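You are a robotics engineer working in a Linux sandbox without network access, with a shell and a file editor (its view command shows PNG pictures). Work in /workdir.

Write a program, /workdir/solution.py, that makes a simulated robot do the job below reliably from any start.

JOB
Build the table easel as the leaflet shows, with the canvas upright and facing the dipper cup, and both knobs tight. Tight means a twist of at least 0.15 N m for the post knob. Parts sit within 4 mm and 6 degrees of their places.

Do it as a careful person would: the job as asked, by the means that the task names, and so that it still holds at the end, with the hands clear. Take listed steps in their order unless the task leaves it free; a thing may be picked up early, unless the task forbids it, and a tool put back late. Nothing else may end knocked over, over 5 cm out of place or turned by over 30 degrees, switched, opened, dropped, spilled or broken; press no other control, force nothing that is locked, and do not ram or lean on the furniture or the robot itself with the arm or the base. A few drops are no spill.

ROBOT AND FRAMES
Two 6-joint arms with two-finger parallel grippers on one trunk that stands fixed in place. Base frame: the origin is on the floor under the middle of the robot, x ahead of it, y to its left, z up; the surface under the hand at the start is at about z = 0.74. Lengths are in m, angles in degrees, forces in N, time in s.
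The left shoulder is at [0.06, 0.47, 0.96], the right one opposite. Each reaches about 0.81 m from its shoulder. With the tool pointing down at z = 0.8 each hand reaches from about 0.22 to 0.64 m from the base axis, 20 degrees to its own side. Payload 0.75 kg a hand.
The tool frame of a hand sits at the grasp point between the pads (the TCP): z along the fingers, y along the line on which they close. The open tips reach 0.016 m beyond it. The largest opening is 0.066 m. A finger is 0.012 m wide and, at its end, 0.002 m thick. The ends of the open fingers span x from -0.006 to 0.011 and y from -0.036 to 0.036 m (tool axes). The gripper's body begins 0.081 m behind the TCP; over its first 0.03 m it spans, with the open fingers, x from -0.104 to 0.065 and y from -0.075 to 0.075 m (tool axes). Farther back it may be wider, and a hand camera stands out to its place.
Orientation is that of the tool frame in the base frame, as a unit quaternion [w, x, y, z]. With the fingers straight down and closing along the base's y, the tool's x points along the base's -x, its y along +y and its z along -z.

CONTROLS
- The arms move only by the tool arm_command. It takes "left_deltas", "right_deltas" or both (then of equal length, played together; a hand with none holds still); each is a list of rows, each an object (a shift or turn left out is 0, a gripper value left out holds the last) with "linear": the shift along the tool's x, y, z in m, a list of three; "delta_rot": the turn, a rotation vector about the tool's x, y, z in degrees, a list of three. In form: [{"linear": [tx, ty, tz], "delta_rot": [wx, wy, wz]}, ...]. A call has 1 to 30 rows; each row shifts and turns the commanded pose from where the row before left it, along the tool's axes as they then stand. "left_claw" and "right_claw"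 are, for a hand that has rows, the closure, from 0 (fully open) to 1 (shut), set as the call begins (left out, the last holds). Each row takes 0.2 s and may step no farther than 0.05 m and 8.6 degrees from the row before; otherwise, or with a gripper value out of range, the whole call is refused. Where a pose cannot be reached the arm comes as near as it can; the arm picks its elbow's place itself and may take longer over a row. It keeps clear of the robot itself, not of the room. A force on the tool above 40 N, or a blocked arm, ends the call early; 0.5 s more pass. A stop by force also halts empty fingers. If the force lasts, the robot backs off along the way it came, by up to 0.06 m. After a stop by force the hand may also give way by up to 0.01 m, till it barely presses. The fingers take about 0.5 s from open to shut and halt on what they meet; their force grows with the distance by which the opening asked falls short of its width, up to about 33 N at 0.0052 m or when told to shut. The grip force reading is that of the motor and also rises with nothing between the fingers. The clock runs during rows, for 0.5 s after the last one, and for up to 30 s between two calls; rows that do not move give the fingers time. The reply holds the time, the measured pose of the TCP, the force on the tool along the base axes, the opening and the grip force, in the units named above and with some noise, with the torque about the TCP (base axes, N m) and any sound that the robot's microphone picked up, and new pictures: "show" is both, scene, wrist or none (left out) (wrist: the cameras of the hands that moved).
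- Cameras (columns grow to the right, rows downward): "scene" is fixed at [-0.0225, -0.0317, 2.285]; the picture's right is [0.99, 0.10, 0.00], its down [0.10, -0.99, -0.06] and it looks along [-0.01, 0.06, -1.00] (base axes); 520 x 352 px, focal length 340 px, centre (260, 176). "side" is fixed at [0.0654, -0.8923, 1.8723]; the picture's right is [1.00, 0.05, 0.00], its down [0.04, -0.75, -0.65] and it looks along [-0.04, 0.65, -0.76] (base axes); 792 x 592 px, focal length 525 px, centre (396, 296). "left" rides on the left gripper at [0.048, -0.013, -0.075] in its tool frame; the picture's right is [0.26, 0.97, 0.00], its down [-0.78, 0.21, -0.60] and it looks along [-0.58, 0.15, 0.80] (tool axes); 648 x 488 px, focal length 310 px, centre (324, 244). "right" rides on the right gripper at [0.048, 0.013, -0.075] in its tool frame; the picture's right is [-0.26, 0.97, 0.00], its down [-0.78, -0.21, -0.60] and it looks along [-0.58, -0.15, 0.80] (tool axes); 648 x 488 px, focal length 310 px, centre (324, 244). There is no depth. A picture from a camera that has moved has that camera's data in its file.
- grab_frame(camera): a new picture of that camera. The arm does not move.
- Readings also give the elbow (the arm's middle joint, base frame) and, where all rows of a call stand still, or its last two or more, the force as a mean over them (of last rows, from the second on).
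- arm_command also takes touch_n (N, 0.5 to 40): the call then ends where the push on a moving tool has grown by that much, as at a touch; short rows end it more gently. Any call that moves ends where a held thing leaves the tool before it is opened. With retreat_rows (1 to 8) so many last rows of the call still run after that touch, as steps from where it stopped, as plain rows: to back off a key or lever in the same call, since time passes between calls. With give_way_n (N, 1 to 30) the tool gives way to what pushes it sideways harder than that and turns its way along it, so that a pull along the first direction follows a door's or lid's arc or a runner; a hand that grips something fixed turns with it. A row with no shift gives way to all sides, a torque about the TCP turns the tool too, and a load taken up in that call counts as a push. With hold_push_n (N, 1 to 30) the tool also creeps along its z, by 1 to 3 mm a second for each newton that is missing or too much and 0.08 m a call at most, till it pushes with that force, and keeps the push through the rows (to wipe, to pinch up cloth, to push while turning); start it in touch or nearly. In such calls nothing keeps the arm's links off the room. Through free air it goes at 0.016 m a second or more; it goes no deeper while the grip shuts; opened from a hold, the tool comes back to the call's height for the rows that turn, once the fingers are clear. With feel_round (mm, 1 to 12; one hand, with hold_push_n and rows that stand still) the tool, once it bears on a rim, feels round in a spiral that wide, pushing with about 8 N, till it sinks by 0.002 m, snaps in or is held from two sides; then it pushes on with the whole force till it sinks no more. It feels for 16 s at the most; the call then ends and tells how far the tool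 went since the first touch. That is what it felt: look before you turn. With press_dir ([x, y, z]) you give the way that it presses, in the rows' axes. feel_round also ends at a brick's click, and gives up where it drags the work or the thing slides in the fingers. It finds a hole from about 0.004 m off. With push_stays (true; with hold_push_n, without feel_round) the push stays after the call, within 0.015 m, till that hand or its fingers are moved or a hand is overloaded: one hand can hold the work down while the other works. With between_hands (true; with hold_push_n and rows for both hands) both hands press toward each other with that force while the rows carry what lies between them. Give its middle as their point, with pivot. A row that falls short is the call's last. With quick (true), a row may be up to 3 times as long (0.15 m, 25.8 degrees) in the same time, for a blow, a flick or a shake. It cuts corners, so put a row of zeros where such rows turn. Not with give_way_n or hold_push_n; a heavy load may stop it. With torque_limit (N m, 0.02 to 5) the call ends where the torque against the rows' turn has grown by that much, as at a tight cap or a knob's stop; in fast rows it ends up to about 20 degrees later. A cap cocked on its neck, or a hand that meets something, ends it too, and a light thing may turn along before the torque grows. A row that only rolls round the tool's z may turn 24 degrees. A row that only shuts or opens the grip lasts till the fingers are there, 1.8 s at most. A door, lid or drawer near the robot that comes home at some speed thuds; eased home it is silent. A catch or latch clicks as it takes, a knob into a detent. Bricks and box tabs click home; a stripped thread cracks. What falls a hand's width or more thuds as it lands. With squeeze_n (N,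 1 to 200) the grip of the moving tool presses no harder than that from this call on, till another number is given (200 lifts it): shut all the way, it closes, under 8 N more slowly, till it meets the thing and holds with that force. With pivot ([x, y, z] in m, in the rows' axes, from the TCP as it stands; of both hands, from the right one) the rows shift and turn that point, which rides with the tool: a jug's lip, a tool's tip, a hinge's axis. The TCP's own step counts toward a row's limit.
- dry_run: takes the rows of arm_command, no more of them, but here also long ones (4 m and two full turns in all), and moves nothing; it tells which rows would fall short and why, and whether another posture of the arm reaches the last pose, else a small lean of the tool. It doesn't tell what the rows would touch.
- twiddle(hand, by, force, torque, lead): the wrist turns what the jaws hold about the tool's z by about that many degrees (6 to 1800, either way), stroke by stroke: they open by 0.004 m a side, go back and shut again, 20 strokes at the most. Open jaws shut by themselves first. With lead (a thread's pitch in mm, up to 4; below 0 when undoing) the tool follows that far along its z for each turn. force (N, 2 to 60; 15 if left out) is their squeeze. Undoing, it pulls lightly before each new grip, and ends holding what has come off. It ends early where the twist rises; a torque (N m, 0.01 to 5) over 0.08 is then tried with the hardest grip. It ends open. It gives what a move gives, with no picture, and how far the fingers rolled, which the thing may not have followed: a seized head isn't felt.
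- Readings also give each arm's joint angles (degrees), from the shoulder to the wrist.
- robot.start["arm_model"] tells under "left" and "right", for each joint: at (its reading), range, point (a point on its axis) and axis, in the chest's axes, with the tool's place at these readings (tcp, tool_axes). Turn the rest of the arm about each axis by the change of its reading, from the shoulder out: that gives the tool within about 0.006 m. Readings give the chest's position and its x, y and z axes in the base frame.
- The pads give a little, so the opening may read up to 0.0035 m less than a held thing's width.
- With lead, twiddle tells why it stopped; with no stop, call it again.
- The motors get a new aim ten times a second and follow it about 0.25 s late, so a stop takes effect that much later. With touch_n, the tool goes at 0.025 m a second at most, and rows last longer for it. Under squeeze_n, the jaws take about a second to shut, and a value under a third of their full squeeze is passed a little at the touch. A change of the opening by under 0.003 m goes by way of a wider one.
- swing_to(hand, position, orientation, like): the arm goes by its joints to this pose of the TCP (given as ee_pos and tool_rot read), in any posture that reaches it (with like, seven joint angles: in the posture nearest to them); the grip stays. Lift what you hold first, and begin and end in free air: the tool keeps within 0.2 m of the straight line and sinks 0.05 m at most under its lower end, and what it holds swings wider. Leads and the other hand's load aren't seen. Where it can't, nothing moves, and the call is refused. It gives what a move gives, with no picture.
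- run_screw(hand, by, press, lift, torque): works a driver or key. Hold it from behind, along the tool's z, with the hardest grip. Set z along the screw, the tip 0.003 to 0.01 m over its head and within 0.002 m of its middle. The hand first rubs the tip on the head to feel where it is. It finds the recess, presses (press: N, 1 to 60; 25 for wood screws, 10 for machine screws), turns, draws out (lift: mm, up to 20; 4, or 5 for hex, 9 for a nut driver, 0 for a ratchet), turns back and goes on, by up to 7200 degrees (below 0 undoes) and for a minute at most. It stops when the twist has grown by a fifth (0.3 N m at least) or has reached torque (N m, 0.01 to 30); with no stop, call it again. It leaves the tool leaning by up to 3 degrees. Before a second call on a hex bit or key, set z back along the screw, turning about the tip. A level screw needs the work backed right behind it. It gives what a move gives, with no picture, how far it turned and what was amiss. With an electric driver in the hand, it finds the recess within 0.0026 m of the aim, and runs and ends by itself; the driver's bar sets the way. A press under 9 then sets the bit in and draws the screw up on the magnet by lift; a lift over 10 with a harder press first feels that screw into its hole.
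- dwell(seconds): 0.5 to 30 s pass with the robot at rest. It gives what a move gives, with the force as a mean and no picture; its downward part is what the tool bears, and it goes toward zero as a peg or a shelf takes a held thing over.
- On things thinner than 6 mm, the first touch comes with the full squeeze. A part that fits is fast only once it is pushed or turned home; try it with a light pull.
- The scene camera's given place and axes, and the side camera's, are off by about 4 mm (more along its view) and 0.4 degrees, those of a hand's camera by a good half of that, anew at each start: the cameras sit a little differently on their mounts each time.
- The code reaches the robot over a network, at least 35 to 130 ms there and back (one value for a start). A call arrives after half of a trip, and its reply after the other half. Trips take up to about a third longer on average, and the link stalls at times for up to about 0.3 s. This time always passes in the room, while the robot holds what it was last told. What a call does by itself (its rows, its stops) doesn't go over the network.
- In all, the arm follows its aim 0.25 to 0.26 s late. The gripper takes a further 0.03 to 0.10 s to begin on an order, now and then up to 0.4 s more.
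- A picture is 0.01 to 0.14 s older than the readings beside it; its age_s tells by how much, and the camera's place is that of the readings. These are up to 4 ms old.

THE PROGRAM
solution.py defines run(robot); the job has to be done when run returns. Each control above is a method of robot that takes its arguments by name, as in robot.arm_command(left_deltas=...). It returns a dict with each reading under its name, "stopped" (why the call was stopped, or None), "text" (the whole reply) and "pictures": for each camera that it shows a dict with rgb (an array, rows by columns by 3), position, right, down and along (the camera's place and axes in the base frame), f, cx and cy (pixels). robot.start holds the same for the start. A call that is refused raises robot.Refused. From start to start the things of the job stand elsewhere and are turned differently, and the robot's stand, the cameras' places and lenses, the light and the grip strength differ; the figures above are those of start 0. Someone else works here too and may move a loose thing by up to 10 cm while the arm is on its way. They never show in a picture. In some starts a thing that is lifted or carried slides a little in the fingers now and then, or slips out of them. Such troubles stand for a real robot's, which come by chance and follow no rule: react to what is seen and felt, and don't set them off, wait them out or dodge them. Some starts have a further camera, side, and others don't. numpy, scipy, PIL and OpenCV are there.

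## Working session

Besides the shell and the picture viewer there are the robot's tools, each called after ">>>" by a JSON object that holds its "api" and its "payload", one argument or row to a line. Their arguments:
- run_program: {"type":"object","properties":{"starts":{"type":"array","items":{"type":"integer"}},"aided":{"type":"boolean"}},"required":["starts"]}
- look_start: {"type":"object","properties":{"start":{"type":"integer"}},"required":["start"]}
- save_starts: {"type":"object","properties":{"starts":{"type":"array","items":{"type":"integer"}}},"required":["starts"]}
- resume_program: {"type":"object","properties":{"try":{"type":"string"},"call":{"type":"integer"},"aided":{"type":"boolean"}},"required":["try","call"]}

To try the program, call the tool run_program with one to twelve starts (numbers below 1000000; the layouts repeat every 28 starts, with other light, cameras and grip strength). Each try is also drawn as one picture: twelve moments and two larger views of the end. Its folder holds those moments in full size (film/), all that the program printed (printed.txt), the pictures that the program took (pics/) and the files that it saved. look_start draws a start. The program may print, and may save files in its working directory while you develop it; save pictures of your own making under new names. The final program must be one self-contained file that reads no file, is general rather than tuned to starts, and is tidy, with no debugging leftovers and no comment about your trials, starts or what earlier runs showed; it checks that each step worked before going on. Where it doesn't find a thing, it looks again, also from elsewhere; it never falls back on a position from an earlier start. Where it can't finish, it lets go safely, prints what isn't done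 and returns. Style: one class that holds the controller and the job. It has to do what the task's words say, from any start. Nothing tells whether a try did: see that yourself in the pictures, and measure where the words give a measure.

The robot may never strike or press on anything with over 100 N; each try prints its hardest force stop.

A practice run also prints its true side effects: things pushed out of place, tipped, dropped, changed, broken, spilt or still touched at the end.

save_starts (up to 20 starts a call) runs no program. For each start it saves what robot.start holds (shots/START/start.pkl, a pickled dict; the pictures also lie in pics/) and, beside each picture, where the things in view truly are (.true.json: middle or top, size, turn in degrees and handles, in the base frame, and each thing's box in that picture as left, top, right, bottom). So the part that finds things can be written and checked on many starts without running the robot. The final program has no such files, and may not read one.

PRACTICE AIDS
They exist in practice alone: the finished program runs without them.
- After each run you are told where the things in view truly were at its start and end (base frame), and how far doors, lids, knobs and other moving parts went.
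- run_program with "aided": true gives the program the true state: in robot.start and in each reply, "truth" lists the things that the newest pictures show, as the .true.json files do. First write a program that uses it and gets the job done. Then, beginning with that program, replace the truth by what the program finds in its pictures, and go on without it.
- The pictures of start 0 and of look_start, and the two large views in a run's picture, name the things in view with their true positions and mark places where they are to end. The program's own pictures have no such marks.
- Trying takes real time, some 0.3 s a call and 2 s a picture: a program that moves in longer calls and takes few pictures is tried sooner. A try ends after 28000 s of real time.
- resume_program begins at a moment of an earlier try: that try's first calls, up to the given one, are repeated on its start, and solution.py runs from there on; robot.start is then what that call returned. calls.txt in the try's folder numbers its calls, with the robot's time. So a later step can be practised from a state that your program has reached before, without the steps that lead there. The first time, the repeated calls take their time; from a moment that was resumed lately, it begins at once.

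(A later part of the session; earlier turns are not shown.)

```bash
cd /workdir && cat src/e_control.py
```

```text
# ---------------------------------------------------------------- the easel

SITE = (340, 0, -90)
LIFT = 45.0
TOUCH = 10.0
TIGHT, FIRM = 0.23, 0.19
STROKE, FREE_THREAD = 300, 5 * 360
KIT = ("holder", "canvas", "ledge", "rail", "clamp", "collar", "collar", "cup", "leaflet",
       "knob", "knob")
LOOSE = ("collar", "ledge", "clamp", "rail", "knob", "cup")
SOCKET_FLOOR, COLLAR_TOP = 10.0, BLOCK_TOP + 26
WOOD_TOP, STUD_TOP = SOCKET_FLOOR + WOOD_LENGTH, SOCKET_FLOOR + POST_LENGTH
GROOVE_FLOOR, RECESS_FLOOR = COLLAR_TOP + 11.5, 12.0


def new_step(kind, x, y, z, mouth, peak, home=-1.5):
    """A part's seat on the foot, and three heights over it: where the part enters its fit, where it
    passes over all that is in the way, and how far down the hand takes it."""
    return Record(kind=kind, seat=shift(x, y, z), entry=mouth - z, rise=peak + 15 - z, home=home,
                  part=None, prepared=kind not in LOOSE)


def leaflet_steps():
    return [
        *(new_step("post", x, POST_LINE, SOCKET_FLOOR, BLOCK_TOP, 48) for x in POSTS_AT[::-1]),
        *(new_step("collar", x, POST_LINE, BLOCK_TOP, WOOD_TOP, STUD_TOP) for x in POSTS_AT),
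        new_step("ledge", 0, POST_LINE - 10, COLLAR_TOP, WOOD_TOP, STUD_TOP),
        new_step("canvas", 0, POST_LINE, GROOVE_FLOOR, COLLAR_TOP + 16, STUD_TOP),
        new_step("clamp", 0, POST_LINE, GROOVE_FLOOR + 86, WOOD_TOP, STUD_TOP),
        new_step("rail", 0, POST_LINE, WOOD_TOP, STUD_TOP, STUD_TOP + 5),
        *(new_step("knob", x, POST_LINE, WOOD_TOP + 12, STUD_TOP, STUD_TOP + 5, 4.5) for x in POSTS_AT),
        new_step("cup", 0, RECESS_AT, RECESS_FLOOR, PLATE, 40)]


def make_grips(points, yaws, tilts, best_tilt, width, leans=0, skews=0, shortfalls=0, **traits):
    """Tool poses in a thing's frame, for points given as (x, y, z, cost). A tilt above 0 lowers the
    side with the hand's camera. For awkward places the hand may also lean across the thing, stand
    askew or stop short; `pulled` is how the thing would move if it came into line with the jaws.
    `margin` is the least room that a grip needs, and `berth` is kept from other things on top."""
    index, yaw, tilt, lean, skew, short = grid(range(len(points)), yaws, tilts, leans, skews,
                                               shortfalls).T
    x, y, z, cost = np.array(points, float)[index.astype(int)].T
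    pulled = (shift(x, y - 0.33 * lean, z + np.radians(abs(lean)) * width / 2)
              @ turn(Z, skew) @ turn(X, lean) @ shift(-x, -y, -z))
    tool = shift(x, y, z) @ turn(Z, yaw) @ turn(Y, 180 - tilt) @ shift(-PAD[X], 0, -PAD[Z] - short)
    cost += 0.4 * abs(tilt - best_tilt) + 2 * (abs(lean) + short) + abs(skew)
    awkward = lean.any() or short.any()
    usual = {"opening": width + 14 + 2 * awkward, "margin": 0.2 if awkward else 1.5, "berth": 0}
    return Record(tool=pulled @ tool, pulled=pulled, width=width, cost=cost, sink=0.14 * abs(lean),
                  **{**usual, **traits})


def along_bar(cost):
    return [(x, 0, 13.5, cost * abs(x)) for x in span(88, 44)]


TWO_WAYS, FOUR_WAYS, ALL_WAYS = (0, 180), range(0, 360, 90), range(0, 360, 15)
GRIPS = {
    "foot": make_grips([(x, POST_LINE + y, 34, abs(y) / 3) for y in (0, -12, 12) for x in POSTS_AT],
                       (90, 270), span(40, 10), 0, 36, berth=14),
    "post": make_grips([(0, 0, 60, 0), (0, 0, 75, 2)], FOUR_WAYS, range(45, 86, 5), 55, 14),
    "collar": make_grips([(0, 0, 15, 0)], FOUR_WAYS, range(-60, 71, 2), 50, 26),
    "ledge": make_grips([(x, 0, 13.5, abs(x) / 2) for x in (0, 5, -5)], TWO_WAYS, span(50, 2), 18, 48),
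    "canvas": make_grips([(0, 0, 78, 0)], TWO_WAYS, span(50, 5), 15, 16, opening=40),
    "clamp": make_grips([(0, 0, 13.5, 0)], TWO_WAYS, span(50, 5), 15, 28),
    "rail": make_grips([(0, 0, 13.5, 0)], TWO_WAYS, span(50, 5), 15, 24),
    "knob": make_grips([(0, 0, 15, 0)], ALL_WAYS, span(50, 10), 0, 26),
    "cup": make_grips([(0, 0, 22, 0)], ALL_WAYS, span(50, 10), 0, 38),
}
# Good enough to move a part to a better spot on the table, not to mount it.
AWKWARD_GRIPS = {
    "collar": make_grips([(0, 0, 14, 0)], FOUR_WAYS, (-45, -30, 30, 40, 46, 50, 54, 58), 50, 26,
                         skews=span(24, 8), shortfalls=(0, 6, 11, 15)),
    "ledge": make_grips(along_bar(0.4), TWO_WAYS, span(50, 10), 0, 48, span(8, 4), span(10, 10)),
    "clamp": make_grips(along_bar(0.3), TWO_WAYS, span(50, 10), 0, 28, span(14, 7), span(10, 10)),
    "rail": make_grips(along_bar(0.3), TWO_WAYS, span(50, 10), 0, 24, span(16, 4), span(10, 10)),
    "knob": make_grips([(0, 0, 15, 0)], ALL_WAYS, (-50, -45, 45, 50, 55), 0, 26, shortfalls=(3, 6)),
    "cup": make_grips([(0, 0, 20, 0)], ALL_WAYS, (-50, -45, 45, 50, 55, 60), 0, 38, shortfalls=(3, 6)),
}
SCREWING = make_grips([(0, 0, 14, 0)], ALL_WAYS, 0, 0, 26)
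SCREWING.tool = SCREWING.tool @ shift(PAD[X], 0, 0)
SLEEVING = make_grips([(0, 0, 15, 0)], FOUR_WAYS, range(52, 71), 54, 26)
# Shut fingertips, corner first, just over the holes of a bar.
HOOKS = {kind: make_grips([(x, y, SHAPES[kind].size[Z] + 10, 0) for x in POSTS_AT], ALL_WAYS,
                          (-45, 45), 45, 0, shortfalls=5, opening=1)
         for kind, y in (("ledge", 10), ("clamp", 0), ("rail", 0))}
MOUNTING_GRIPS = {**GRIPS, "knob": SCREWING, "collar": SLEEVING}
# How far from its middle a part meets its guides.
FITS = {"ledge": (80, 0), "clamp": (80, 0), "rail": (80, 0), "canvas": (60, 0), "cup": (14, 14)}

# How a part may come to lie rolled over.
ROLLS = {"ledge": (0, 90, 180), "clamp": (0, 90, 180), "rail": (0, 90)}

# Expected size of each arm's errors: joint zeros, camera mount, place of the shoulder.
TUNE_SPREAD = np.array([1.5, 1.5, 1.5, 3, 3, 2, 1.5, 1.5, 1.5, .2, .2, .2, 4, 4, 4, .7, .7, .7])


def new_thing(kind, pose):
    return Record(kind=kind, shape=SHAPES[kind], pose=pose, seat=None,
                  support=0.0, shown=0.0, merit=0.0)


def new_move(option, up, index):
    """Taking or leaving a thing with one of the grips of an option."""
    grips = option.grips
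    return Record(arm=option.arm, thing=option.thing, goal=option.pose, cost=option.costs[up, index],
                  bend=1 - 2 * up, grip=grips.tool[index], sink=grips.sink[index], width=grips.width,
                  opening=grips.opening, final=True)


def all_moves(options):
    return [new_move(option, up, index) for option in options
            for up, index in np.argwhere(np.isfinite(option.costs))]


def ways_to_lie(kind):
    """Groups of the poses over a spot on the table in which a thing may be found, the likelier first."""
    if kind == "canvas":
        return [[shift(0, 0, 6)], lying_poses(SHAPES[kind], (-17, 17), heights=6)]
    if kind not in ROLLS:
        return [[np.eye(4)]]
    return [lying_poses(SHAPES[kind], ROLLS[kind], pitches, height)
            for pitches, height in ((0, 0), ((5, 10, 15), 0), ((0, 7), PLATE))]


def fallen_grips(part):
    """Grips from above on a part that lies rolled over, which leave its middle free."""
    lying, = lying_poses(part.shape, roll_of(part.pose))
    length, width, height = abs(lying[:3, :3]) @ part.shape.size
    points = [(x * length, 0, max(height - 12, 13.5), 20 * abs(x)) for x in (-.4, -.3, .3, .4)]
    grips = make_grips(points, TWO_WAYS, span(40, 10), 0, width)
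    grips.tool = inv(lying) @ grips.tool
    return grips


def tuned_base(hand, tune):
    return shift(*SHOULDER[hand]) @ twist(tune[12:]) @ inv(shift(*SHOULDER[hand]))


def tuned_tool(hand, tune, joints):
    return tuned_base(hand, tune) @ tool_pose(hand, joints + tune[:6])


def tuned_mount(hand, tune):
    return CAMERA[hand] @ twist(tune[6:12])


def way_out(tool, rise):
    """Where the empty hand comes from and goes back to: along its fingers if it leans far."""
    return np.where(tool[..., 2:3, 2:3] > -0.75, tool @ shift(0, 0, -60), shift(0, 0, rise) @ tool)


def hands_apart(moves):
    """Whether two hands can hold a thing at once with the grips of these moves."""
    hands = [moved_balls(move.grip, hand_balls(move.arm.hand, move.opening)) for move in moves]
    return gaps_between(*hands) > 15


def cheapest(moves):
    return min(filter(None, moves), key=lambda move: move.cost, default=None)


def without(things, *unwanted):
    return [thing for thing in things if all(thing is not other for other in unwanted)]


# ---------------------------------------------------------------- controller and job

class EaselBuilder:
    def __init__(self, robot):
        self.robot = robot
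        self.arms = {hand: Record(hand=hand, tune=np.zeros(18), bias=0, load=None, shut=False)
                     for hand in HANDS}
        self.things = []
        self.foot = self.site = self.front = self.table_ends = None
        self.steps = leaflet_steps()
        self.sightings = []
        self.random = np.random.default_rng(0)
        self.read(robot.start)
        for arm in self.arms.values():
            arm.aim = arm.target = arm.joints
            arm.way = np.zeros(6)

    # ------------------------------------------------------------ state of the arms

    def read(self, reply):
        for hand, arm in self.arms.items():
            w, x, y, z = reply[hand + "_tool_rot"]
            tool = shift(*np.multiply(reply[hand + "_ee_pos"], 1000))
            tool[:3, :3] = Rotation.from_quat([x, y, z, w]).as_matrix()
            rounded = np.delete(reply[hand + "_joint angles"], 2)
            exact = joint_angles(hand, tool, np.copysign(1, rounded[4]))
            arm.joints = exact if abs(exact - rounded).max() < 1.5 else rounded
            arm.opening = reply[hand + "_gripper_width"] * 1000
            arm.push = reply[hand + "_ft_force"][Z]
            if arm.load:
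                arm.load.pose = self.tool(arm) @ arm.hold
        return reply

    def other(self, arm):
        return self.arms[HANDS[arm.hand == "left"]]

    def free_arms(self):
        return [arm for arm in self.arms.values() if not arm.load]

    def tool(self, arm, joints=None):
        return tuned_tool(arm.hand, arm.tune, arm.joints if joints is None else joints)

    def solve(self, arm, tool, bend=None):
        bend = np.sign(arm.joints[4]) if bend is None else bend
        tool = inv(tuned_base(arm.hand, arm.tune)) @ tool
        return joint_angles(arm.hand, tool, bend) - arm.tune[:6]

    def body(self, arm, joints=None, opening=None):
        """Balls that fill the hand and the arm."""
        joints = arm.joints if joints is None else joints
        base = tuned_base(arm.hand, arm.tune)
        upper, fore, tool = (base @ link for link in links(arm.hand, joints + arm.tune[:6]))
        return np.concatenate([
            moved_balls(tool, hand_balls(arm.hand, arm.opening if opening is None else opening)),
            moved_balls(fore, grid(range(0, 300, 40), 0, 0, 40)),
            moved_balls(upper, grid(0, 0, range(100, 301, 50), 45))], -2)

    def clearance(self, arm, joints, opening=None, scene=None, partner=None):
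        """The least gap round the arm and its load, for each row of joint angles. A load also
        keeps its distance from the table's edge."""
        opening = arm.opening if opening is None else opening
        things = without(scene or self.things, arm.load) + [TABLE_TOP, PLATFORM]
        partner = self.body(self.other(arm)) if partner is None else partner
        rows, least = joints.reshape(-1, 6), np.empty(joints.shape[:-1])
        for some in batches(len(rows), 400):
            balls = self.body(arm, rows[some], opening)
            room = [stand_gap(arm.hand, rows[some], opening)]
            if arm.load:
                poses = self.tool(arm, rows[some]) @ arm.hold
                balls = np.concatenate([balls, moved_balls(poses, arm.load.shape.balls)], -2)
                room.append(np.maximum(poses[:, X, 3] - self.front, 5))
            room += [gaps(balls, things), gaps_between(balls[:, ::2], partner[::2]) - 20]
            least.flat[some] = np.min(room, axis=0)
        return least

    # ------------------------------------------------------------ moving

    def way_is_free(self, arm, stops, margins, cruising):
        """Whether the arm passes through the stops with a gap that grows from the margins at
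        both ends to the cruising one."""
        if slack(stops[1:]).min() < 0 or (arm.load and np.ptp(np.sign(stops[:, 4]))):
            return False
        marks = np.r_[0, np.cumsum(abs(np.diff(stops, axis=0)) @ TRAVEL)]
        for pace in (100, 10):
            gone = np.linspace(0, marks[-1], int(marks[-1] / pace) + 3)
            joints = np.transpose([np.interp(gone, marks, angles) for angles in stops.T])
            needed = np.minimum(margins[0] + 0.1 * gone, margins[1] + 0.1 * gone[::-1])
            if (self.clearance(arm, joints) < np.minimum(needed, cruising)).any():
                return False
        return True

    def route(self, arm, goal, direct):
        """A free way to the goal, as the joint angles to pass through."""
        ends = np.array([arm.joints, goal])
        room = self.clearance(arm, ends)
        margins = np.minimum(room - 0.2 * abs(room), 20) - 0.5
        if direct and self.way_is_free(arm, ends, margins, 30):
            return ends
        for attempt in range(800):
            noise = self.random.normal(0, 1, (2, 6)) * (1, .6, 1, 1, 1, 1) - (0, 1.5, 0, 0, 0, 0)
            detour = np.clip(ends + noise * (2 + attempt % 200 / 7), LOWEST, HIGHEST)
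            detour[:, 2] = np.maximum(detour[:, 2], np.clip(ends[:, 2], 40, 60))
            stops = np.array([arm.joints, *detour, goal])
            cruising = (30, 20, 12, min(margins))[attempt // 200]
            if self.way_is_free(arm, stops, margins, cruising):
                return stops
        raise RuntimeError(f"the {arm.hand} arm found no free way")

    def swing(self, arm, goal):
        """Takes the arm through free air to the given joint angles. After a stop or a refusal it
        plans anew from where it is, in shorter legs."""
        hitches = 0
        for _ in range(6):
            if abs(arm.joints - goal).max() < 1.5:
                return
            stops, legs = self.route(arm, goal, direct=hitches < 2), []
            for a, b in zip(stops, stops[1:]):
                count = abs((b - a) / (35, 25, 35, 70, 60, 100)).max() * (1 + 2 * hitches)
                legs += [leg for leg in np.linspace(a, b, int(count) + 2)[1:] if abs(leg[4]) > 12]
            hitches += not all(self.swing_leg(arm, leg) for leg in legs)
        raise RuntimeError(f"the {arm.hand} arm does not get through")

    def park(self):
        for arm in self.free_arms():
            self.swing(arm, PARKED)

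    def swing_leg(self, arm, joints):
        """True if the arm went all the way."""
        way = np.tanh((joints - arm.joints) / 0.3)
        aim = joints - lag(arm.hand, joints, way)
        tool = tool_pose(arm.hand, aim)
        x, y, z, w = Rotation.from_matrix(tool[:3, :3]).as_quat().tolist()
        try:
            reply = self.robot.swing_to(hand=arm.hand, position=(tool[:3, 3] / 1000).tolist(),
                                        orientation=[w, x, y, z], like=np.insert(aim, 2, 0).tolist())
        except self.robot.Refused:
            return False
        arm.aim, arm.target, arm.way, arm.bias = aim, joints, way, 0
        return not self.take_note(arm, reply)["stopped"]

    def steer(self, arm, aims, **options):
        """Sends the arm's aim through the given joint angles, one row for each."""
        tools = tool_pose(arm.hand, np.vstack([arm.aim, aims]))
        rows = [{"linear": (step[:3] / 1000).tolist(), "delta_rot": step[3:].tolist()}
                for step in untwist(inv(tools[:-1]) @ tools[1:])]
        for i in range(0, len(rows), 30):
            part = {arm.hand + "_deltas": rows[i:i + 30]}
            arm.aim = aims[i:i + 30][-1]
            reply = self.take_note(arm, self.robot.arm_command(**part, **options))
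            if reply["stopped"]:
                break
        return reply

    def take_note(self, arm, reply):
        """Takes in the reply to a move. Raises LookupError if the load has left the fingers."""
        self.read(reply)
        if reply["stopped"]:
            arm.aim, arm.target = arm.joints - lag(arm.hand, arm.joints, 0) - arm.bias, arm.joints
        if arm.load and arm.opening < arm.move.width - 6:
            lost, arm.load = arm.load, None
            raise LookupError(f"the {lost.kind} slipped out of the fingers", lost)
        return reply

    def follow(self, arm, path, **options):
        """Takes the joints along a path, aiming off to allow for their sag and friction."""
        aims = []
        for joints in path:
            arm.way, arm.target = np.clip(arm.way + (joints - arm.target) / 0.06, -1, 1), joints
            aims.append(joints - lag(arm.hand, joints, arm.way) - arm.bias)
        return self.steer(arm, np.array(aims), **options)

    def line(self, arm, start, goal, pace):
        """Joint angles along a straight line of the tool, `pace` millimetres apart."""
        motion = untwist(inv(start) @ goal)
        count = int(max(norm(motion[:3]) / pace, norm(motion[3:]) / (0.4 * pace))) + 1
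        path = self.solve(arm, start @ twist(np.linspace(0, 1, count + 1)[1:, None] * motion))
        if np.isnan(path).any():
            raise RuntimeError(f"the {arm.hand} arm cannot reach that far")
        return path

    def glide(self, arm, goal, pace=10.0):
        self.follow(arm, self.line(arm, self.tool(arm, arm.target), goal, pace))

    def feel_down(self, arm, goal, heights):
        """Takes the tool down through these heights over the goal, until it bears on something."""
        enough = TOUCH
        for height in heights:
            self.glide(arm, shift(0, 0, height) @ goal, 4)
            if arm.push > enough:
                break
            enough = min(enough, max(arm.push, 1) + 4)

    def settle(self, arm, goal, points=((0, 0, 0),), tolerance=0.7):
        """Brings points of the tool exactly to their places for the goal, or over them if it bears
        on something. Each try backs off a little and comes down again, so that friction acts alike,
        and allows for the last miss."""
        for gain in (1, .7, .5, .5):
            target, above = self.solve(arm, shift(0, 0, (0, 5)) @ goal)
            back = above + np.where(above < target, -0.15, 0.15)
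            if np.isnan(above - target).any():
                raise RuntimeError(f"the {arm.hand} arm cannot reach that far")
            away = self.line(arm, self.tool(arm, arm.target), self.tool(arm, back), 12)
            self.follow(arm, [*away, *np.linspace(back, target, 10)])
            miss = apply(self.tool(arm), np.array(points)) - apply(goal, np.array(points))
            if norm(miss * (1, 1, 0.5)).max() < tolerance:
                break
            if arm.push > TOUCH:
                goal = shift(0, 0, max(miss[:, Z].mean(), 0) + 1) @ goal
            else:
                arm.bias = np.clip(arm.bias + gain * (arm.joints - target), -1, 1)

    def rub(self, arm, goal, points, radius):
        """Eases off and takes points of the tool twice round their places for the goal."""
        drift = (apply(self.tool(arm), points) - apply(goal, points)).mean(0)
        angles = np.linspace(0, 4 * np.pi, 28)
        swell = np.sqrt(np.clip(np.sin(angles / 4), 0, 1))
        motions = shift(radius * swell * np.cos(angles) - swell * drift[X] / 2,
                        radius * swell * np.sin(angles) - swell * drift[Y] / 2, 2 * swell)
        self.follow(arm, self.solve(arm, motions @ goal))

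    def roll(self, arm, degrees, pace=23.0, **options):
        """Turns the hand about its own axis, clockwise as seen along the fingers."""
        change = np.array([0, 0, 0, 0, 0, SIDE[arm.hand] * degrees])
        steps = np.linspace(0, 1, int(abs(degrees) / pace) + 2)[1:, None]
        arm.target = arm.target + change
        return self.steer(arm, arm.aim + steps * change, **options)

    def set_jaws(self, arm, opening):
        """Opens or shuts the fingers, and again if a stop has halted them."""
        arm.shut = opening == 0
        claw = {arm.hand + "_claw": float(np.clip(1 - opening / FULL_OPENING, 0, 1))}
        for _ in range(3):
            if not self.steer(arm, np.array([arm.aim] * 5), **claw)["stopped"]:
                break

    # ------------------------------------------------------------ looking

    def look(self, *arms):
        """New views from the cameras of these arms."""
        rows = {arm.hand + "_deltas": [{}] for arm in arms}
        reply = self.read(self.robot.arm_command(**rows, show="wrist"))
        return [self.make_view(arm, reply["pictures"][arm.hand]) for arm in arms]

    def make_view(self, arm, picture):
        mount = tuned_mount(arm.hand, arm.tune)
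        view = Record(hand=arm.hand, joints=arm.joints, pose=self.tool(arm) @ mount, maps=None,
                      focal=picture["f"], centre=np.array([picture["cx"], picture["cy"]]) - 0.5,
                      image=cv2.GaussianBlur(picture["rgb"].astype(np.uint8), (0, 0), 0.7),
                      balls=self.body(self.other(arm)))
        view.free = finger_free(view, mount, arm.opening)
        return view

    def viewpoints(self, arm, target, distances, slopes):
        """Joint angles that show the target in the half of the picture that the fingers leave
        free, with the place of the camera for each."""
        bearing, slope, roll, distance = grid(range(0, 360, 15), slopes, range(0, 360, 15),
                                              distances).T
        cameras = (shift(*target) @ turn(Z, bearing) @ turn(Y, 90 + slope) @ turn(Z, roll)
                   @ shift(0, 0, -distance) @ turn(X, -15))
        tools = cameras @ inv(tuned_mount(arm.hand, arm.tune))
        joints = np.vstack([self.solve(arm, tools, bend) for bend in (1, -1)])
        usable = (slack(joints) > 6) & (joints[:, 2] > 35)
        return joints[usable], np.vstack([cameras[:, :3, 3]] * 2)[usable]

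    def go_and_see(self, arm, points, distances, slopes, across=(0, 0, 0), partner=None):
        """Brings the camera to a near place with a free line of sight to the points, if possible
        one that crosses the given direction."""
        middle = points.mean(0)
        joints, eyes = self.viewpoints(arm, middle, distances, slopes)
        cost = (abs(joints - arm.joints) @ (.2, .2, .2, .1, .1, .05) + 0.2 * norm(eyes - middle)
                + 80 * abs(unit((eyes - middle) * (1, 1, 0)) @ across))
        partner = self.body(self.other(arm)) if partner is None else partner
        order, best = np.argsort(cost), (np.inf, None)
        for some in (order[part] for part in batches(len(order), 100)):
            if cost[some[0]] < best[0]:
                for i in some[self.clearance(arm, joints[some], partner=partner) > 25]:
                    if cost[i] < best[0]:
                        hidden = blocked(points, eyes[i], self.things, partner).mean()
                        best = min(best, (cost[i] + 150 * hidden, joints[i]), key=first)
        if best[1] is not None:
            self.swing(arm, best[1])
        return best[1] is not None

    def note_sighting(self, view, foot, place):
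        """Keeps where a view shows the foot that stands at this place, as a measure of the arm's
        errors. Sightings that share a place are of the same pose."""
        if foot.support > 0.55 and foot.shown > 30:
            self.sightings.append(Record(hand=view.hand, joints=view.joints, place=place,
                                         seen=inv(view.pose) @ foot.pose,
                                         trust=np.linalg.cholesky(inv(foot.doubt)).T))

    def learn_from_easel(self, views):
        before = self.foot.pose
        place = on_table(*before[:2, 3], heading(before))
        for view in views:
            loose = [(self.foot, UNKNOWN)] + [(part, MOUNTED * 2) for part in self.mounted()]
            self.set_easel(before)
            fit([view], loose, self.things, (3, 2, 2))
            self.note_sighting(view, self.foot, place)
        self.set_easel(place)
        if self.sightings[-1].place is place:
            self.calibrate()

    def calibrate(self):
        """Finds the errors of both arms from all sightings of the foot."""
        feet = np.array([s.place for s in self.sightings])
        groups, member = np.unique(feet[:, 0, 3], return_inverse=True)
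        unseen = inv(np.array([s.seen for s in self.sightings]))
        joints, trust, hands = (np.array([getattr(s, key) for s in self.sightings])
                                for key in ("joints", "trust", "hand"))

        def misfit(values):
            x, y, yaw = values[36:].reshape(-1, 3)[member].T
            cameras = np.empty_like(feet)
            for hand, tune in zip(HANDS, values[:36].reshape(2, 18)):
                own = hands == hand
                cameras[own] = tuned_tool(hand, tune, joints[own]) @ tuned_mount(hand, tune)
            errors = untwist(unseen @ inv(cameras) @ feet @ shift(x, y, 0) @ turn(Z, yaw))
            errors = (trust @ errors[..., None])[..., 0]
            errors /= (1 + norm(errors)[:, None] ** 2 / 16) ** 0.3
            return np.r_[errors.ravel(), values[:36] / np.tile(TUNE_SPREAD, 2), values[36:] / 50]

        start = np.r_[np.ravel([arm.tune for arm in self.arms.values()]), np.zeros(3 * len(groups))]
        result = least_squares(misfit, start, method="lm", ftol=1e-4)
        for arm, tune in zip(self.arms.values(), result.x[:36].reshape(2, 18)):
            arm.tune = tune
        x, y, yaw = result.x[36:].reshape(-1, 3)[member[-1]]
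        self.set_easel(feet[-1] @ shift(x, y, 0) @ turn(Z, yaw))
        return norm(result.fun[:6 * len(feet)].reshape(-1, 6))
```

```bash
cd /workdir && cat src/f_afind.py src/f_plan.py
```

```text
    # ------------------------------------------------------------ finding the things

    def look_down_at(self, arm, spots, distance=380):
        """Views of spots on the table from high above."""
        views = []
        for x, y in spots:
            if self.go_and_see(arm, np.array([(x, y, TABLE)]), (distance,), (65, 77, 89)):
                views += self.look(arm)
        return views

    def overview(self, arm):
        side = -SIDE[arm.hand]
        views = self.look_down_at(arm, ((290, 350 * side), (560, 370 * side),
                                        (600, 100 * side), (300, 70 * side)))
        self.swing(arm, PARKED)
        return views

    def sight_foot(self, arm):
        """Looks about until this arm's camera, still uncorrected, shows the foot well."""
        spots = [(400, 50), (520, -50), (400, -150), (450, 200), (330, -30), (580, 100)]
        for spot in ([self.foot.pose[:2, 3]] if self.foot else []) + spots:
            for view in self.look_down_at(arm, [spot]):
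                for _, pose in likely_poses(mosaics([view]), SHAPES["foot"], np.eye(4), 2):
                    foot = new_thing("foot", pose)
                    fit([view], [(foot, UNKNOWN)], [], (8, 6, 4, 3, 2, 2))
                    if foot.support > 0.7 and foot.shown > 100:
                        self.foot = self.foot or new_thing("foot", pose)
                        self.note_sighting(view, foot, self.foot.pose)
                        return self.swing(arm, PARKED)
        raise RuntimeError("the easel's foot was not found")

    def circle_foot(self, arm):
        """Sights the foot from seven postures that differ as much as they can."""
        joints, _ = self.viewpoints(arm, self.foot.pose[:3, 3], (340, 380), (50, 60, 70, 80, 89))
        joints = self.random.permutation(joints)[:1500]
        joints = joints[self.clearance(arm, joints) > 20]
        postures, views = [joints[norm(joints - arm.joints).argmin()]], []
        while len(postures) < 7:
            apart = norm((joints[:, None] - np.array(postures)) * (1, 1, 1, .6, .8, .4)).min(1)
            postures.append(joints[apart.argmax()])
        while postures:
            self.swing(arm, postures.pop(norm(np.array(postures) - arm.joints).argmin()))
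            views += self.look(arm)
            view, foot = views[-1], new_thing("foot", self.foot.pose)
            turns = grid(0, 0, 0, span(6, .5), span(6, .5), span(6, 2))
            foot.pose = hunt([view], [foot], view.pose, turns, []) @ foot.pose
            fit([view], [(foot, UNKNOWN)], [], (8, 6, 4, 3, 2, 2))
            self.note_sighting(view, foot, self.sightings[0].place)
        return views

    def survey(self):
        """Learns the arms' errors from views of the foot, then finds everything on the table."""
        self.things, self.foot, self.sightings, views = [UNSEEN], None, [], []
        self.park()
        for arm in self.arms.values():
            self.sight_foot(arm)
        self.calibrate()
        for arm in self.arms.values():
            views += self.circle_foot(arm) + self.overview(arm)
        misfits = self.calibrate()
        if len(misfits) < 10 or np.median(misfits) > 3:
            return False
        for view in views:
            tune = self.arms[view.hand].tune
            view.pose = tuned_tool(view.hand, tune, view.joints) @ tuned_mount(view.hand, tune)
        self.things, mosaic = [self.foot], mosaics(views)
        for kind in KIT:
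            self.add(self.find(kind, ways_to_lie(kind)[0][0], views, mosaic), views)
        self.front = max(table_front(mosaic), self.extent(X)[0] - 70)
        self.table_ends = self.fence()
        self.things.append(self.table_ends)
        return True

    def extent(self, axis):
        """From where to where the job's own things lie."""
        values = np.hstack([apply(thing.pose, thing.shape.points)[:, axis] for thing in self.things
                            if thing.kind not in ("leaflet", "obstacle")])
        return values.min(), values.max()

    def fence(self):
        """The two ends of the table, where other work lies."""
        right, left = self.extent(Y)
        return obstacle((170, 1000, max(450, left + 50), 900, 0, 830),
                        (170, 1000, -900, min(-450, right - 50), 0, 830))

    def no_ground(self, overhang):
        """Where nothing may be put."""
        return [PLATFORM, self.table_ends, obstacle((-400, self.front - overhang, -900, 900, 0, 830))]

    def find(self, kind, lying, views, mosaic, middle=(450, 0), reach=(600, 560)):
        """The best match for a thing of this kind that lies this way where no known thing stands."""
        matches = [new_thing(kind, np.eye(4))]
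        likely = [(merit / (1 + norm((pose[:2, 3] - middle) / reach) ** 8), pose)
                  for merit, pose in likely_poses(mosaic, SHAPES[kind], lying, 300)]
        for merit, pose in sorted(likely, key=first, reverse=True):
            if gap_to(new_thing(kind, pose), self.things + [PLATFORM]) < -3:
                continue
            if kind == "leaflet":
                slides = grid(span(100, 3), 0, 0, 0, 0, 0)
                leaflet = new_thing(kind, pose)
                nearest = best_views(views, leaflet, self.things, 4)
                pose = hunt(nearest, [leaflet], pose, slides, self.things) @ pose
            for flip in TWO_WAYS[:1 + (kind == "ledge")]:
                thing = new_thing(kind, pose @ turn(Z, flip))
                scene = self.things + [new_thing(part.kind, pose @ part.seat)
                                       for part in self.mounted() if kind == "foot"]
                fit(best_views(views, thing, scene), [(thing, support_at(pose))], scene, (5, 4, 3, 2))
                thing.merit = merit * thing.support ** 2
                matches.append(thing)
            if len(matches) > 8:
                break
        return max(matches, key=lambda thing: thing.merit)

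    def add(self, thing, views):
        """Takes a thing into the scene, with what belongs to it."""
        if thing.kind == "canvas":
            painted = []
            for side in (-1, 1):
                colours = colour_of(views, thing, grid(span(50, 5), 8.5 * side, range(25, 85, 5)),
                                    self.things) + 0.01
                painted.append((np.log(colours[:, 2] / colours[:, 0]) > 0.3).sum() / (len(colours) + 20))
            thing.pose = thing.pose @ turn(Z, 180 * np.argmax(painted))
            self.things.append(new_thing("rest", on_table(*thing.pose[:2, 3], heading(thing.pose))))
        self.things.append(thing)
        if thing.kind == "foot":
            self.foot = thing
            self.set_easel(thing.pose)
            self.things += self.mounted()
        if thing.kind == "holder":
            posts = [new_thing("post", thing.pose @ shift(x, 0, 6)) for x in (-35, 35)]
            for post in posts:
                fit(best_views(views, post, self.things), [(post, ON_TABLE)], self.things, (4, 3, 2))
            self.things += sorted(posts, key=lambda post: post.support)[len(self.mounted("post")):]

    def belongings(self, thing):
        """What stands on a thing or under it, and so moves with it."""
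        kinds = {"post": ("holder", "post"), "canvas": ("rest",)}.get(thing.kind, ())
        others = [other for other in self.things if other.kind in kinds and other.seat is None]
        return self.mounted() if thing is self.foot else others

    def locate(self, thing, views):
        """Finds a thing near its supposed place. Raises LookupError if it is gone."""
        yaws = {15: 0, 90: span(24, 3)}.get(thing.shape.period, span(10, 1))
        before, held = thing.pose, any(arm.load is thing for arm in self.arms.values())
        plane = before if held else before @ turn(X, -roll_of(before))
        thing.pose = hunt(views, [thing], plane, grid(span(9, 1), span(9, 1), 0, 0, 0, yaws),
                          self.things) @ before
        fit(views, [(thing, support_at(before))], self.things, (4, 3, 2, 2))
        if thing.support < 0.4:
            thing.pose = before
            raise LookupError(f"the {thing.kind} is not where it was", thing)

    def seek(self, lost):
        """Looks for a thing that has moved: round its last place, then all over the table."""
        x, y = lost.pose[:2, 3]
        group = [lost, *self.belongings(lost)]
        top = TABLE + 30 + max(thing.shape.size[Z] for thing in group)
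        guard = obstacle((x - 200, x + 200, y - 200, y + 200, 0, top))
        if all(arm.load is None or arm.load is lost for arm in self.arms.values()):
            self.withdraw()
        fences = [thing for thing in self.things if thing.kind == "obstacle"]
        known = without(self.things, *group, *fences)
        kind, views = "holder" if lost.kind == "post" else lost.kind, []
        for wide in (False, True):
            self.things = known + fences + [guard]
            self.park()
            if wide:
                views += sum(map(self.overview, self.free_arms()), [])
            else:
                nearest = min(self.free_arms(), key=lambda arm: SIDE[arm.hand] * y)
                views += self.look_down_at(nearest, grid((x - 40, x + 40), (y - 40, y + 40)),
                                           max(320, top - TABLE + 150))
            self.things, mosaic = list(known), mosaics(views)
            for lyings in ways_to_lie(kind):
                found = max((self.find(kind, lying, views, mosaic, (x, y), 800 if wide else 200)
                             for lying in lyings), key=lambda thing: thing.merit * thing.shown)
                if found.merit > (0.15 if wide else 0.3):
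                    self.add(found, views)
                    return self.things.append(self.fence())
        raise RuntimeError(f"the {lost.kind} was not found again")

    # ------------------------------------------------------------ choosing grips

    def rate(self, arm, thing, pose, rise, grips, scene, wanted=True):
        """The cost of each wanted grip, with the wrist bent either way, for taking or leaving the
        thing at this pose by a vertical stroke of `rise`. Infinite where it cannot be done."""
        cost = np.full((2, len(grips.tool)), np.inf)
        up, index = np.nonzero(np.broadcast_to(wanted, cost.shape))
        heights = np.linspace(0, rise, int(rise / 30) + 2)
        stroke = (shift(0, 0, heights) @ pose)[:, None] @ grips.tool[index]
        away = way_out(stroke[0], rise)
        joints = self.solve(arm, np.concatenate([stroke, [(stroke[0] + away) / 2, away]]), 1 - 2 * up)
        room = slack(joints).min(0)
        usable = (room > grips.margin) & (np.ptp(joints, axis=0).max(-1) < 90)
        if usable.any():
            joints, resting = joints[:, usable], self.body(self.other(arm), PARKED)
            gap = self.clearance(arm, joints, grips.opening, without(scene, thing), resting)
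            hand = moved_balls(self.tool(arm, joints[0]), hand_balls(arm.hand, grips.opening))
            fingers, palm = (gaps(balls, [Record(shape=thing.shape, pose=pose)])
                             for balls in np.split(hand, [2 * len(FINGER_BALLS)], axis=1))
            tight = np.min([gap.min(0) - grips.berth, gap[-1] - 8, 2 * fingers - 2, palm - 3], axis=0)
            cost[up[usable], index[usable]] = (
                np.where(tight > grips.margin, 0, np.inf) + 3 * np.maximum(8 - tight, 0)
                + np.maximum(14 - room[usable], 0) + 10 * np.maximum(3 - np.minimum(tight, room[usable]), 0)
                + 0.4 * np.maximum(55 - joints[..., 2].min(0), 0))
        return cost

    def options(self, thing, poses, rise, grips, scene, wanted=True):
        """For each arm and each of the poses that it can serve, the costs of the grips there."""
        options = [Record(arm=arm, thing=thing, pose=pose, grips=grips,
                          costs=self.rate(arm, thing, pose, rise, grips, scene, wanted) + grips.cost)
                   for arm in self.arms.values() for pose in poses]
        return [option for option in options if np.isfinite(option.costs).any()]

    def seat_options(self, step, part, scene):
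        turns = range(0, 360, max(90, part.shape.period))
        poses = self.site @ step.seat @ turn(Z, turns)
        return self.options(part, poses, step.rise, MOUNTING_GRIPS[step.kind], scene)

    def best_move(self, thing, options, pose, scene, few=False):
        """The best of the options, or of a few of the better ones, that also lets the hand take or
        leave the thing at this pose."""
        moves = []
        for arm in self.arms.values():
            own = [option for option in options if option.arm is arm]
            if not own:
                continue
            costs = np.array([option.costs for option in own])
            promise = costs.min(0) + self.random.uniform(0, 30, costs.shape[1:])
            wanted = promise < (np.sort(promise, axis=None)[24] if few else np.inf)
            costs += self.rate(arm, thing, pose, LIFT, own[0].grips, scene, wanted)
            k, up, index = np.unravel_index(costs.argmin(), costs.shape)
            moves.append(new_move(own[k], up, index))
            moves[-1].thing, moves[-1].cost = thing, costs.min()
        return cheapest(move for move in moves if move.cost < np.inf)

    def taking_options(self, part):
        """The ways to take a part from where it lies: awkward ones only if there is no good one."""
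        options = self.options(part, [part.pose], LIFT, GRIPS[part.kind], self.things)
        if any(option.costs.min() < 45 for option in options):
            return options
        grips = AWKWARD_GRIPS[part.kind]
        room = gap_to(part, without(self.things, part) + [PLATFORM], part.pose @ grips.pulled)
        wanted = room > min(4, room.max() - 2)
        return self.options(part, [part.pose], LIFT, grips, self.things, wanted) or options

    def scene_at(self, step):
        """The things as they will stand when this step begins."""
        earlier = list(itertools.takewhile(lambda other: other is not step, self.steps))
        gone = {"foot"} | {other.kind for other in earlier}
        return ([thing for thing in self.things if thing.kind not in gone]
                + [new_thing("foot", self.site)]
                + [new_thing(other.kind, self.site @ other.seat) for other in earlier])

    def candidates(self, step):
        """The parts that are left for a step, first the one that lies on the side of its seat."""
        parts = [thing for thing in self.things if thing.kind == step.kind and thing.seat is None]
        return sorted(parts, key=lambda part: part.pose[1, 3] * step.seat[0, 3])

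    def free_spots(self, part, taboo):
        """Poses on the table with room round the part, the handier ones mostly first."""
        x, y, yaw = grid(range(250, 610, 25), span(450, 25), range(0, 360, 30)).T
        effort = norm(np.c_[x, y] - (part.pose[:2, 3] + self.site[:2, 3]) / 2)
        order = np.argsort(effort + self.random.uniform(0, 250, len(x)))
        others = [*without(self.things, part), *self.no_ground(0), *taboo]
        for some in np.array_split(order, 50):
            poses = on_table(x[some], y[some], yaw[some])
            yield from poses[gap_to(part, others, poses) > 22]

    def move_aside(self, part, step, taboo=()):
        """A move to a free spot on the table: one from which the part can go straight to the seat of
        this step, or else one that is halfway there."""
        taking, future, moves = self.taking_options(part), self.scene_at(step), []
        onward = self.seat_options(step, part, future)
        for spot in itertools.islice(self.free_spots(part, taboo), 600 if taking else 0):
            move = self.best_move(part, taking, spot, self.things, few=True)
            if move:
                later = self.best_move(part, onward, spot, future, few=True)
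                move.goal, move.final, move.halfway = spot, False, not later
                move.cost += later.cost if later else 200 + norm(spot[:2, 3] - self.site[:2, 3]) / 2
                moves.append(move)
                if sum(not other.halfway for other in moves) == 10:
                    break
        return cheapest(moves)

    def straight_move(self, step, parts, scene):
        onward = self.seat_options(step, parts[0], scene)
        return cheapest(self.best_move(part, onward, part.pose, scene) for part in parts)

    def plan(self, step):
        """The next move for a step: to the seat if that can be done, else to a better spot."""
        parts = self.candidates(step)
        if step.kind not in LOOSE:
            return self.straight_move(step, parts, self.things)
        moves = itertools.chain((self.straight_move(step, [part], self.things) for part in parts),
                                (self.move_aside(part, step) for part in parts))
        return next(filter(None, moves), None)

    def plan_handover(self, part):
        """Two moves that set a fallen part upright: one hand takes it as it lies and holds it out,
        the other takes it over and leaves it on a free spot."""
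        spots = sample(self.free_spots(part, ()), 80)
        giving = all_moves(self.options(part, [part.pose], LIFT, fallen_grips(part), self.things))
        taking = all_moves(self.options(part, spots, LIFT, GRIPS[part.kind], self.things))
        pairs = [pair for arm in self.arms.values() for pair in itertools.product(
            (move for move in giving if move.arm is arm),
            sample((move for move in taking if move.arm is not arm), 300))]
        pairs.sort(key=lambda pair: pair[0].cost + pair[1].cost + self.random.uniform(0, 30))
        for give, take in itertools.islice(filter(hands_apart, pairs), 100):
            meeting = self.meeting_pose(give, take)
            if meeting is not None:
                give.goal = meeting
                return give, take
        raise RuntimeError(f"the {part.kind} lies rolled over and cannot be set upright")

    def meeting_pose(self, *moves):
        """A low pose in the air at which both hands can hold the thing with these grips."""
        part, places = moves[0].thing, self.random.uniform((280, -200, 840), (520, 200, 1120), (6000, 3))
        poses = shift(*places[places[:, Z].argsort()].T)
        poses[:, :3, :3] = Rotation.from_quat(self.random.normal(0, 1, (6000, 4))).as_matrix()
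        others, strokes = without(self.things, part), []
        for move in moves:
            tools = poses @ move.grip
            strokes.append(self.solve(move.arm, np.stack([tools, way_out(tools, LIFT)], 1), move.bend))
        strokes = np.stack(strokes, 1)
        usable = ((slack(strokes) > 12) & (strokes[..., 2] > 55)).all((1, 2))
        usable &= (np.ptp(strokes, axis=2) < 40).all((1, 2))
        for pose, joints in zip(poses[usable], strokes[usable]):
            bodies = [self.body(move.arm, own, move.opening) for move, own in zip(moves, joints)]
            room = [gap_to(part, others, pose), gaps_between(bodies[0], bodies[1].reshape(-1, 4)) + 15]
            room += [self.clearance(move.arm, own, move.opening, others, self.body(self.other(move.arm), PARKED))
                     for move, own in zip(moves, joints)]
            if np.hstack(room).min() > 20:
                return pose
        return None

    # ------------------------------------------------------------ planning the foot's place

    def loose_parts(self):
        return [thing for thing in self.things if thing.kind in LOOSE and thing.seat is None]

    def foot_path(self, site):
        """Poses that take the foot to the site clear of what must stay and past few loose parts,
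        and the cost of that."""
        loose = self.loose_parts()
        fixed = without(self.things, self.foot, *loose) + self.no_ground(20)
        start, end = self.foot.pose[:2, 3], site[:2, 3]
        short = wrap(heading(site) - heading(self.foot.pose))
        margin = min(12, gap_to(self.foot, fixed) - 1)
        progress, best = np.linspace(0, 1, 25), (None, np.inf)
        for sweep, detour, turning in itertools.product(
                {short, short - np.copysign(360 * (abs(short) > 120), short)},
                grid(span(40, 40), span(40, 40)), ((0, 1), (0, .5), (.5, 1), (.4, .6))):
            places = (start + progress[:, None] * (end - start)
                      + (1 - abs(2 * progress[:, None] - 1)) * detour)
            yaws = heading(self.foot.pose) + np.interp(progress, turning, (0, sweep))
            path = on_table(*places.T, yaws)
            cost = 0.3 * norm(detour) + 0.1 * abs(sweep) - 5 * np.ptp(turning)
            if cost < best[1]:
                room = gap_to(self.foot, fixed, path).min()
                if room > margin:
                    cost += 2 * max(20 - room, 0) + 25 * len(self.swept(path, loose))
                    best = min(best, (path, cost), key=second)
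        return best

    def swept(self, path, parts):
        foot = new_thing("foot", np.eye(4))
        return [part for part in parts if gap_to(part, [foot], inv(path) @ part.pose).min() < 14]

    def choose_site(self):
        """A place for the easel that both hands reach, and that the posts and the canvas can be
        brought to in one go."""
        fixed = without(self.things, self.foot, *self.loose_parts()) + self.no_ground(20)
        offsets = grid(span(40, 20), span(60, 20), span(15, 15))
        sites = on_table(*(offsets + SITE).T)
        room = gap_to(self.foot, fixed, sites)
        cost = norm(offsets) + 3 * np.maximum(35 - room, 0)
        for self.site in sites[np.argsort(cost)[:40]]:
            if all(self.straight_move(step, self.candidates(step), self.scene_at(step))
                   for step in self.steps if step.kind not in LOOSE):
                if self.foot_path(self.site)[0] is not None:
                    return
        raise RuntimeError("there is no place to build the easel")

    def plan_clearing(self, step, path):
        """A move that takes the part for a step out of the foot's way, or to a spot from which it can
        go straight to its seat. None if there is no need or no way yet."""
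        part = self.candidates(step)[0]
        swept = self.swept(path, [part])
        if not swept and self.straight_move(step, [part], self.scene_at(step)):
            return None
        move = self.move_aside(part, step, [new_thing("foot", pose) for pose in path[::-3]])
        return move if move and (swept or not move.halfway) else None

    def plan_drag(self, path):
        """The grip that takes the foot farthest along its path, with the part that it covers."""
        grips, moves = GRIPS["foot"], []
        for arm in self.arms.values():
            costs, joints = grips.cost, None
            for count, pose in enumerate(path, 1):
                before, joints = joints, np.array([self.solve(arm, pose @ grips.tool, bend)
                                                   for bend in (1, -1)])
                going = np.isfinite(costs) & (count == 1 or abs(joints - before).max(-1) < 40)
                costs = np.maximum(costs, grips.cost + self.rate(
                    arm, self.foot, pose, LIFT, grips, self.things, going))
                if np.isinf(costs).all():
                    break
                option = Record(arm=arm, thing=self.foot, pose=pose, grips=grips,
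                                costs=costs - 5 * count - 30 * (count == len(path)))
                moves.append(new_move(option, *np.unravel_index(costs.argmin(), costs.shape)))
                moves[-1].path = path[:count]
        return cheapest(move for move in moves if len(move.path) > 2)
```

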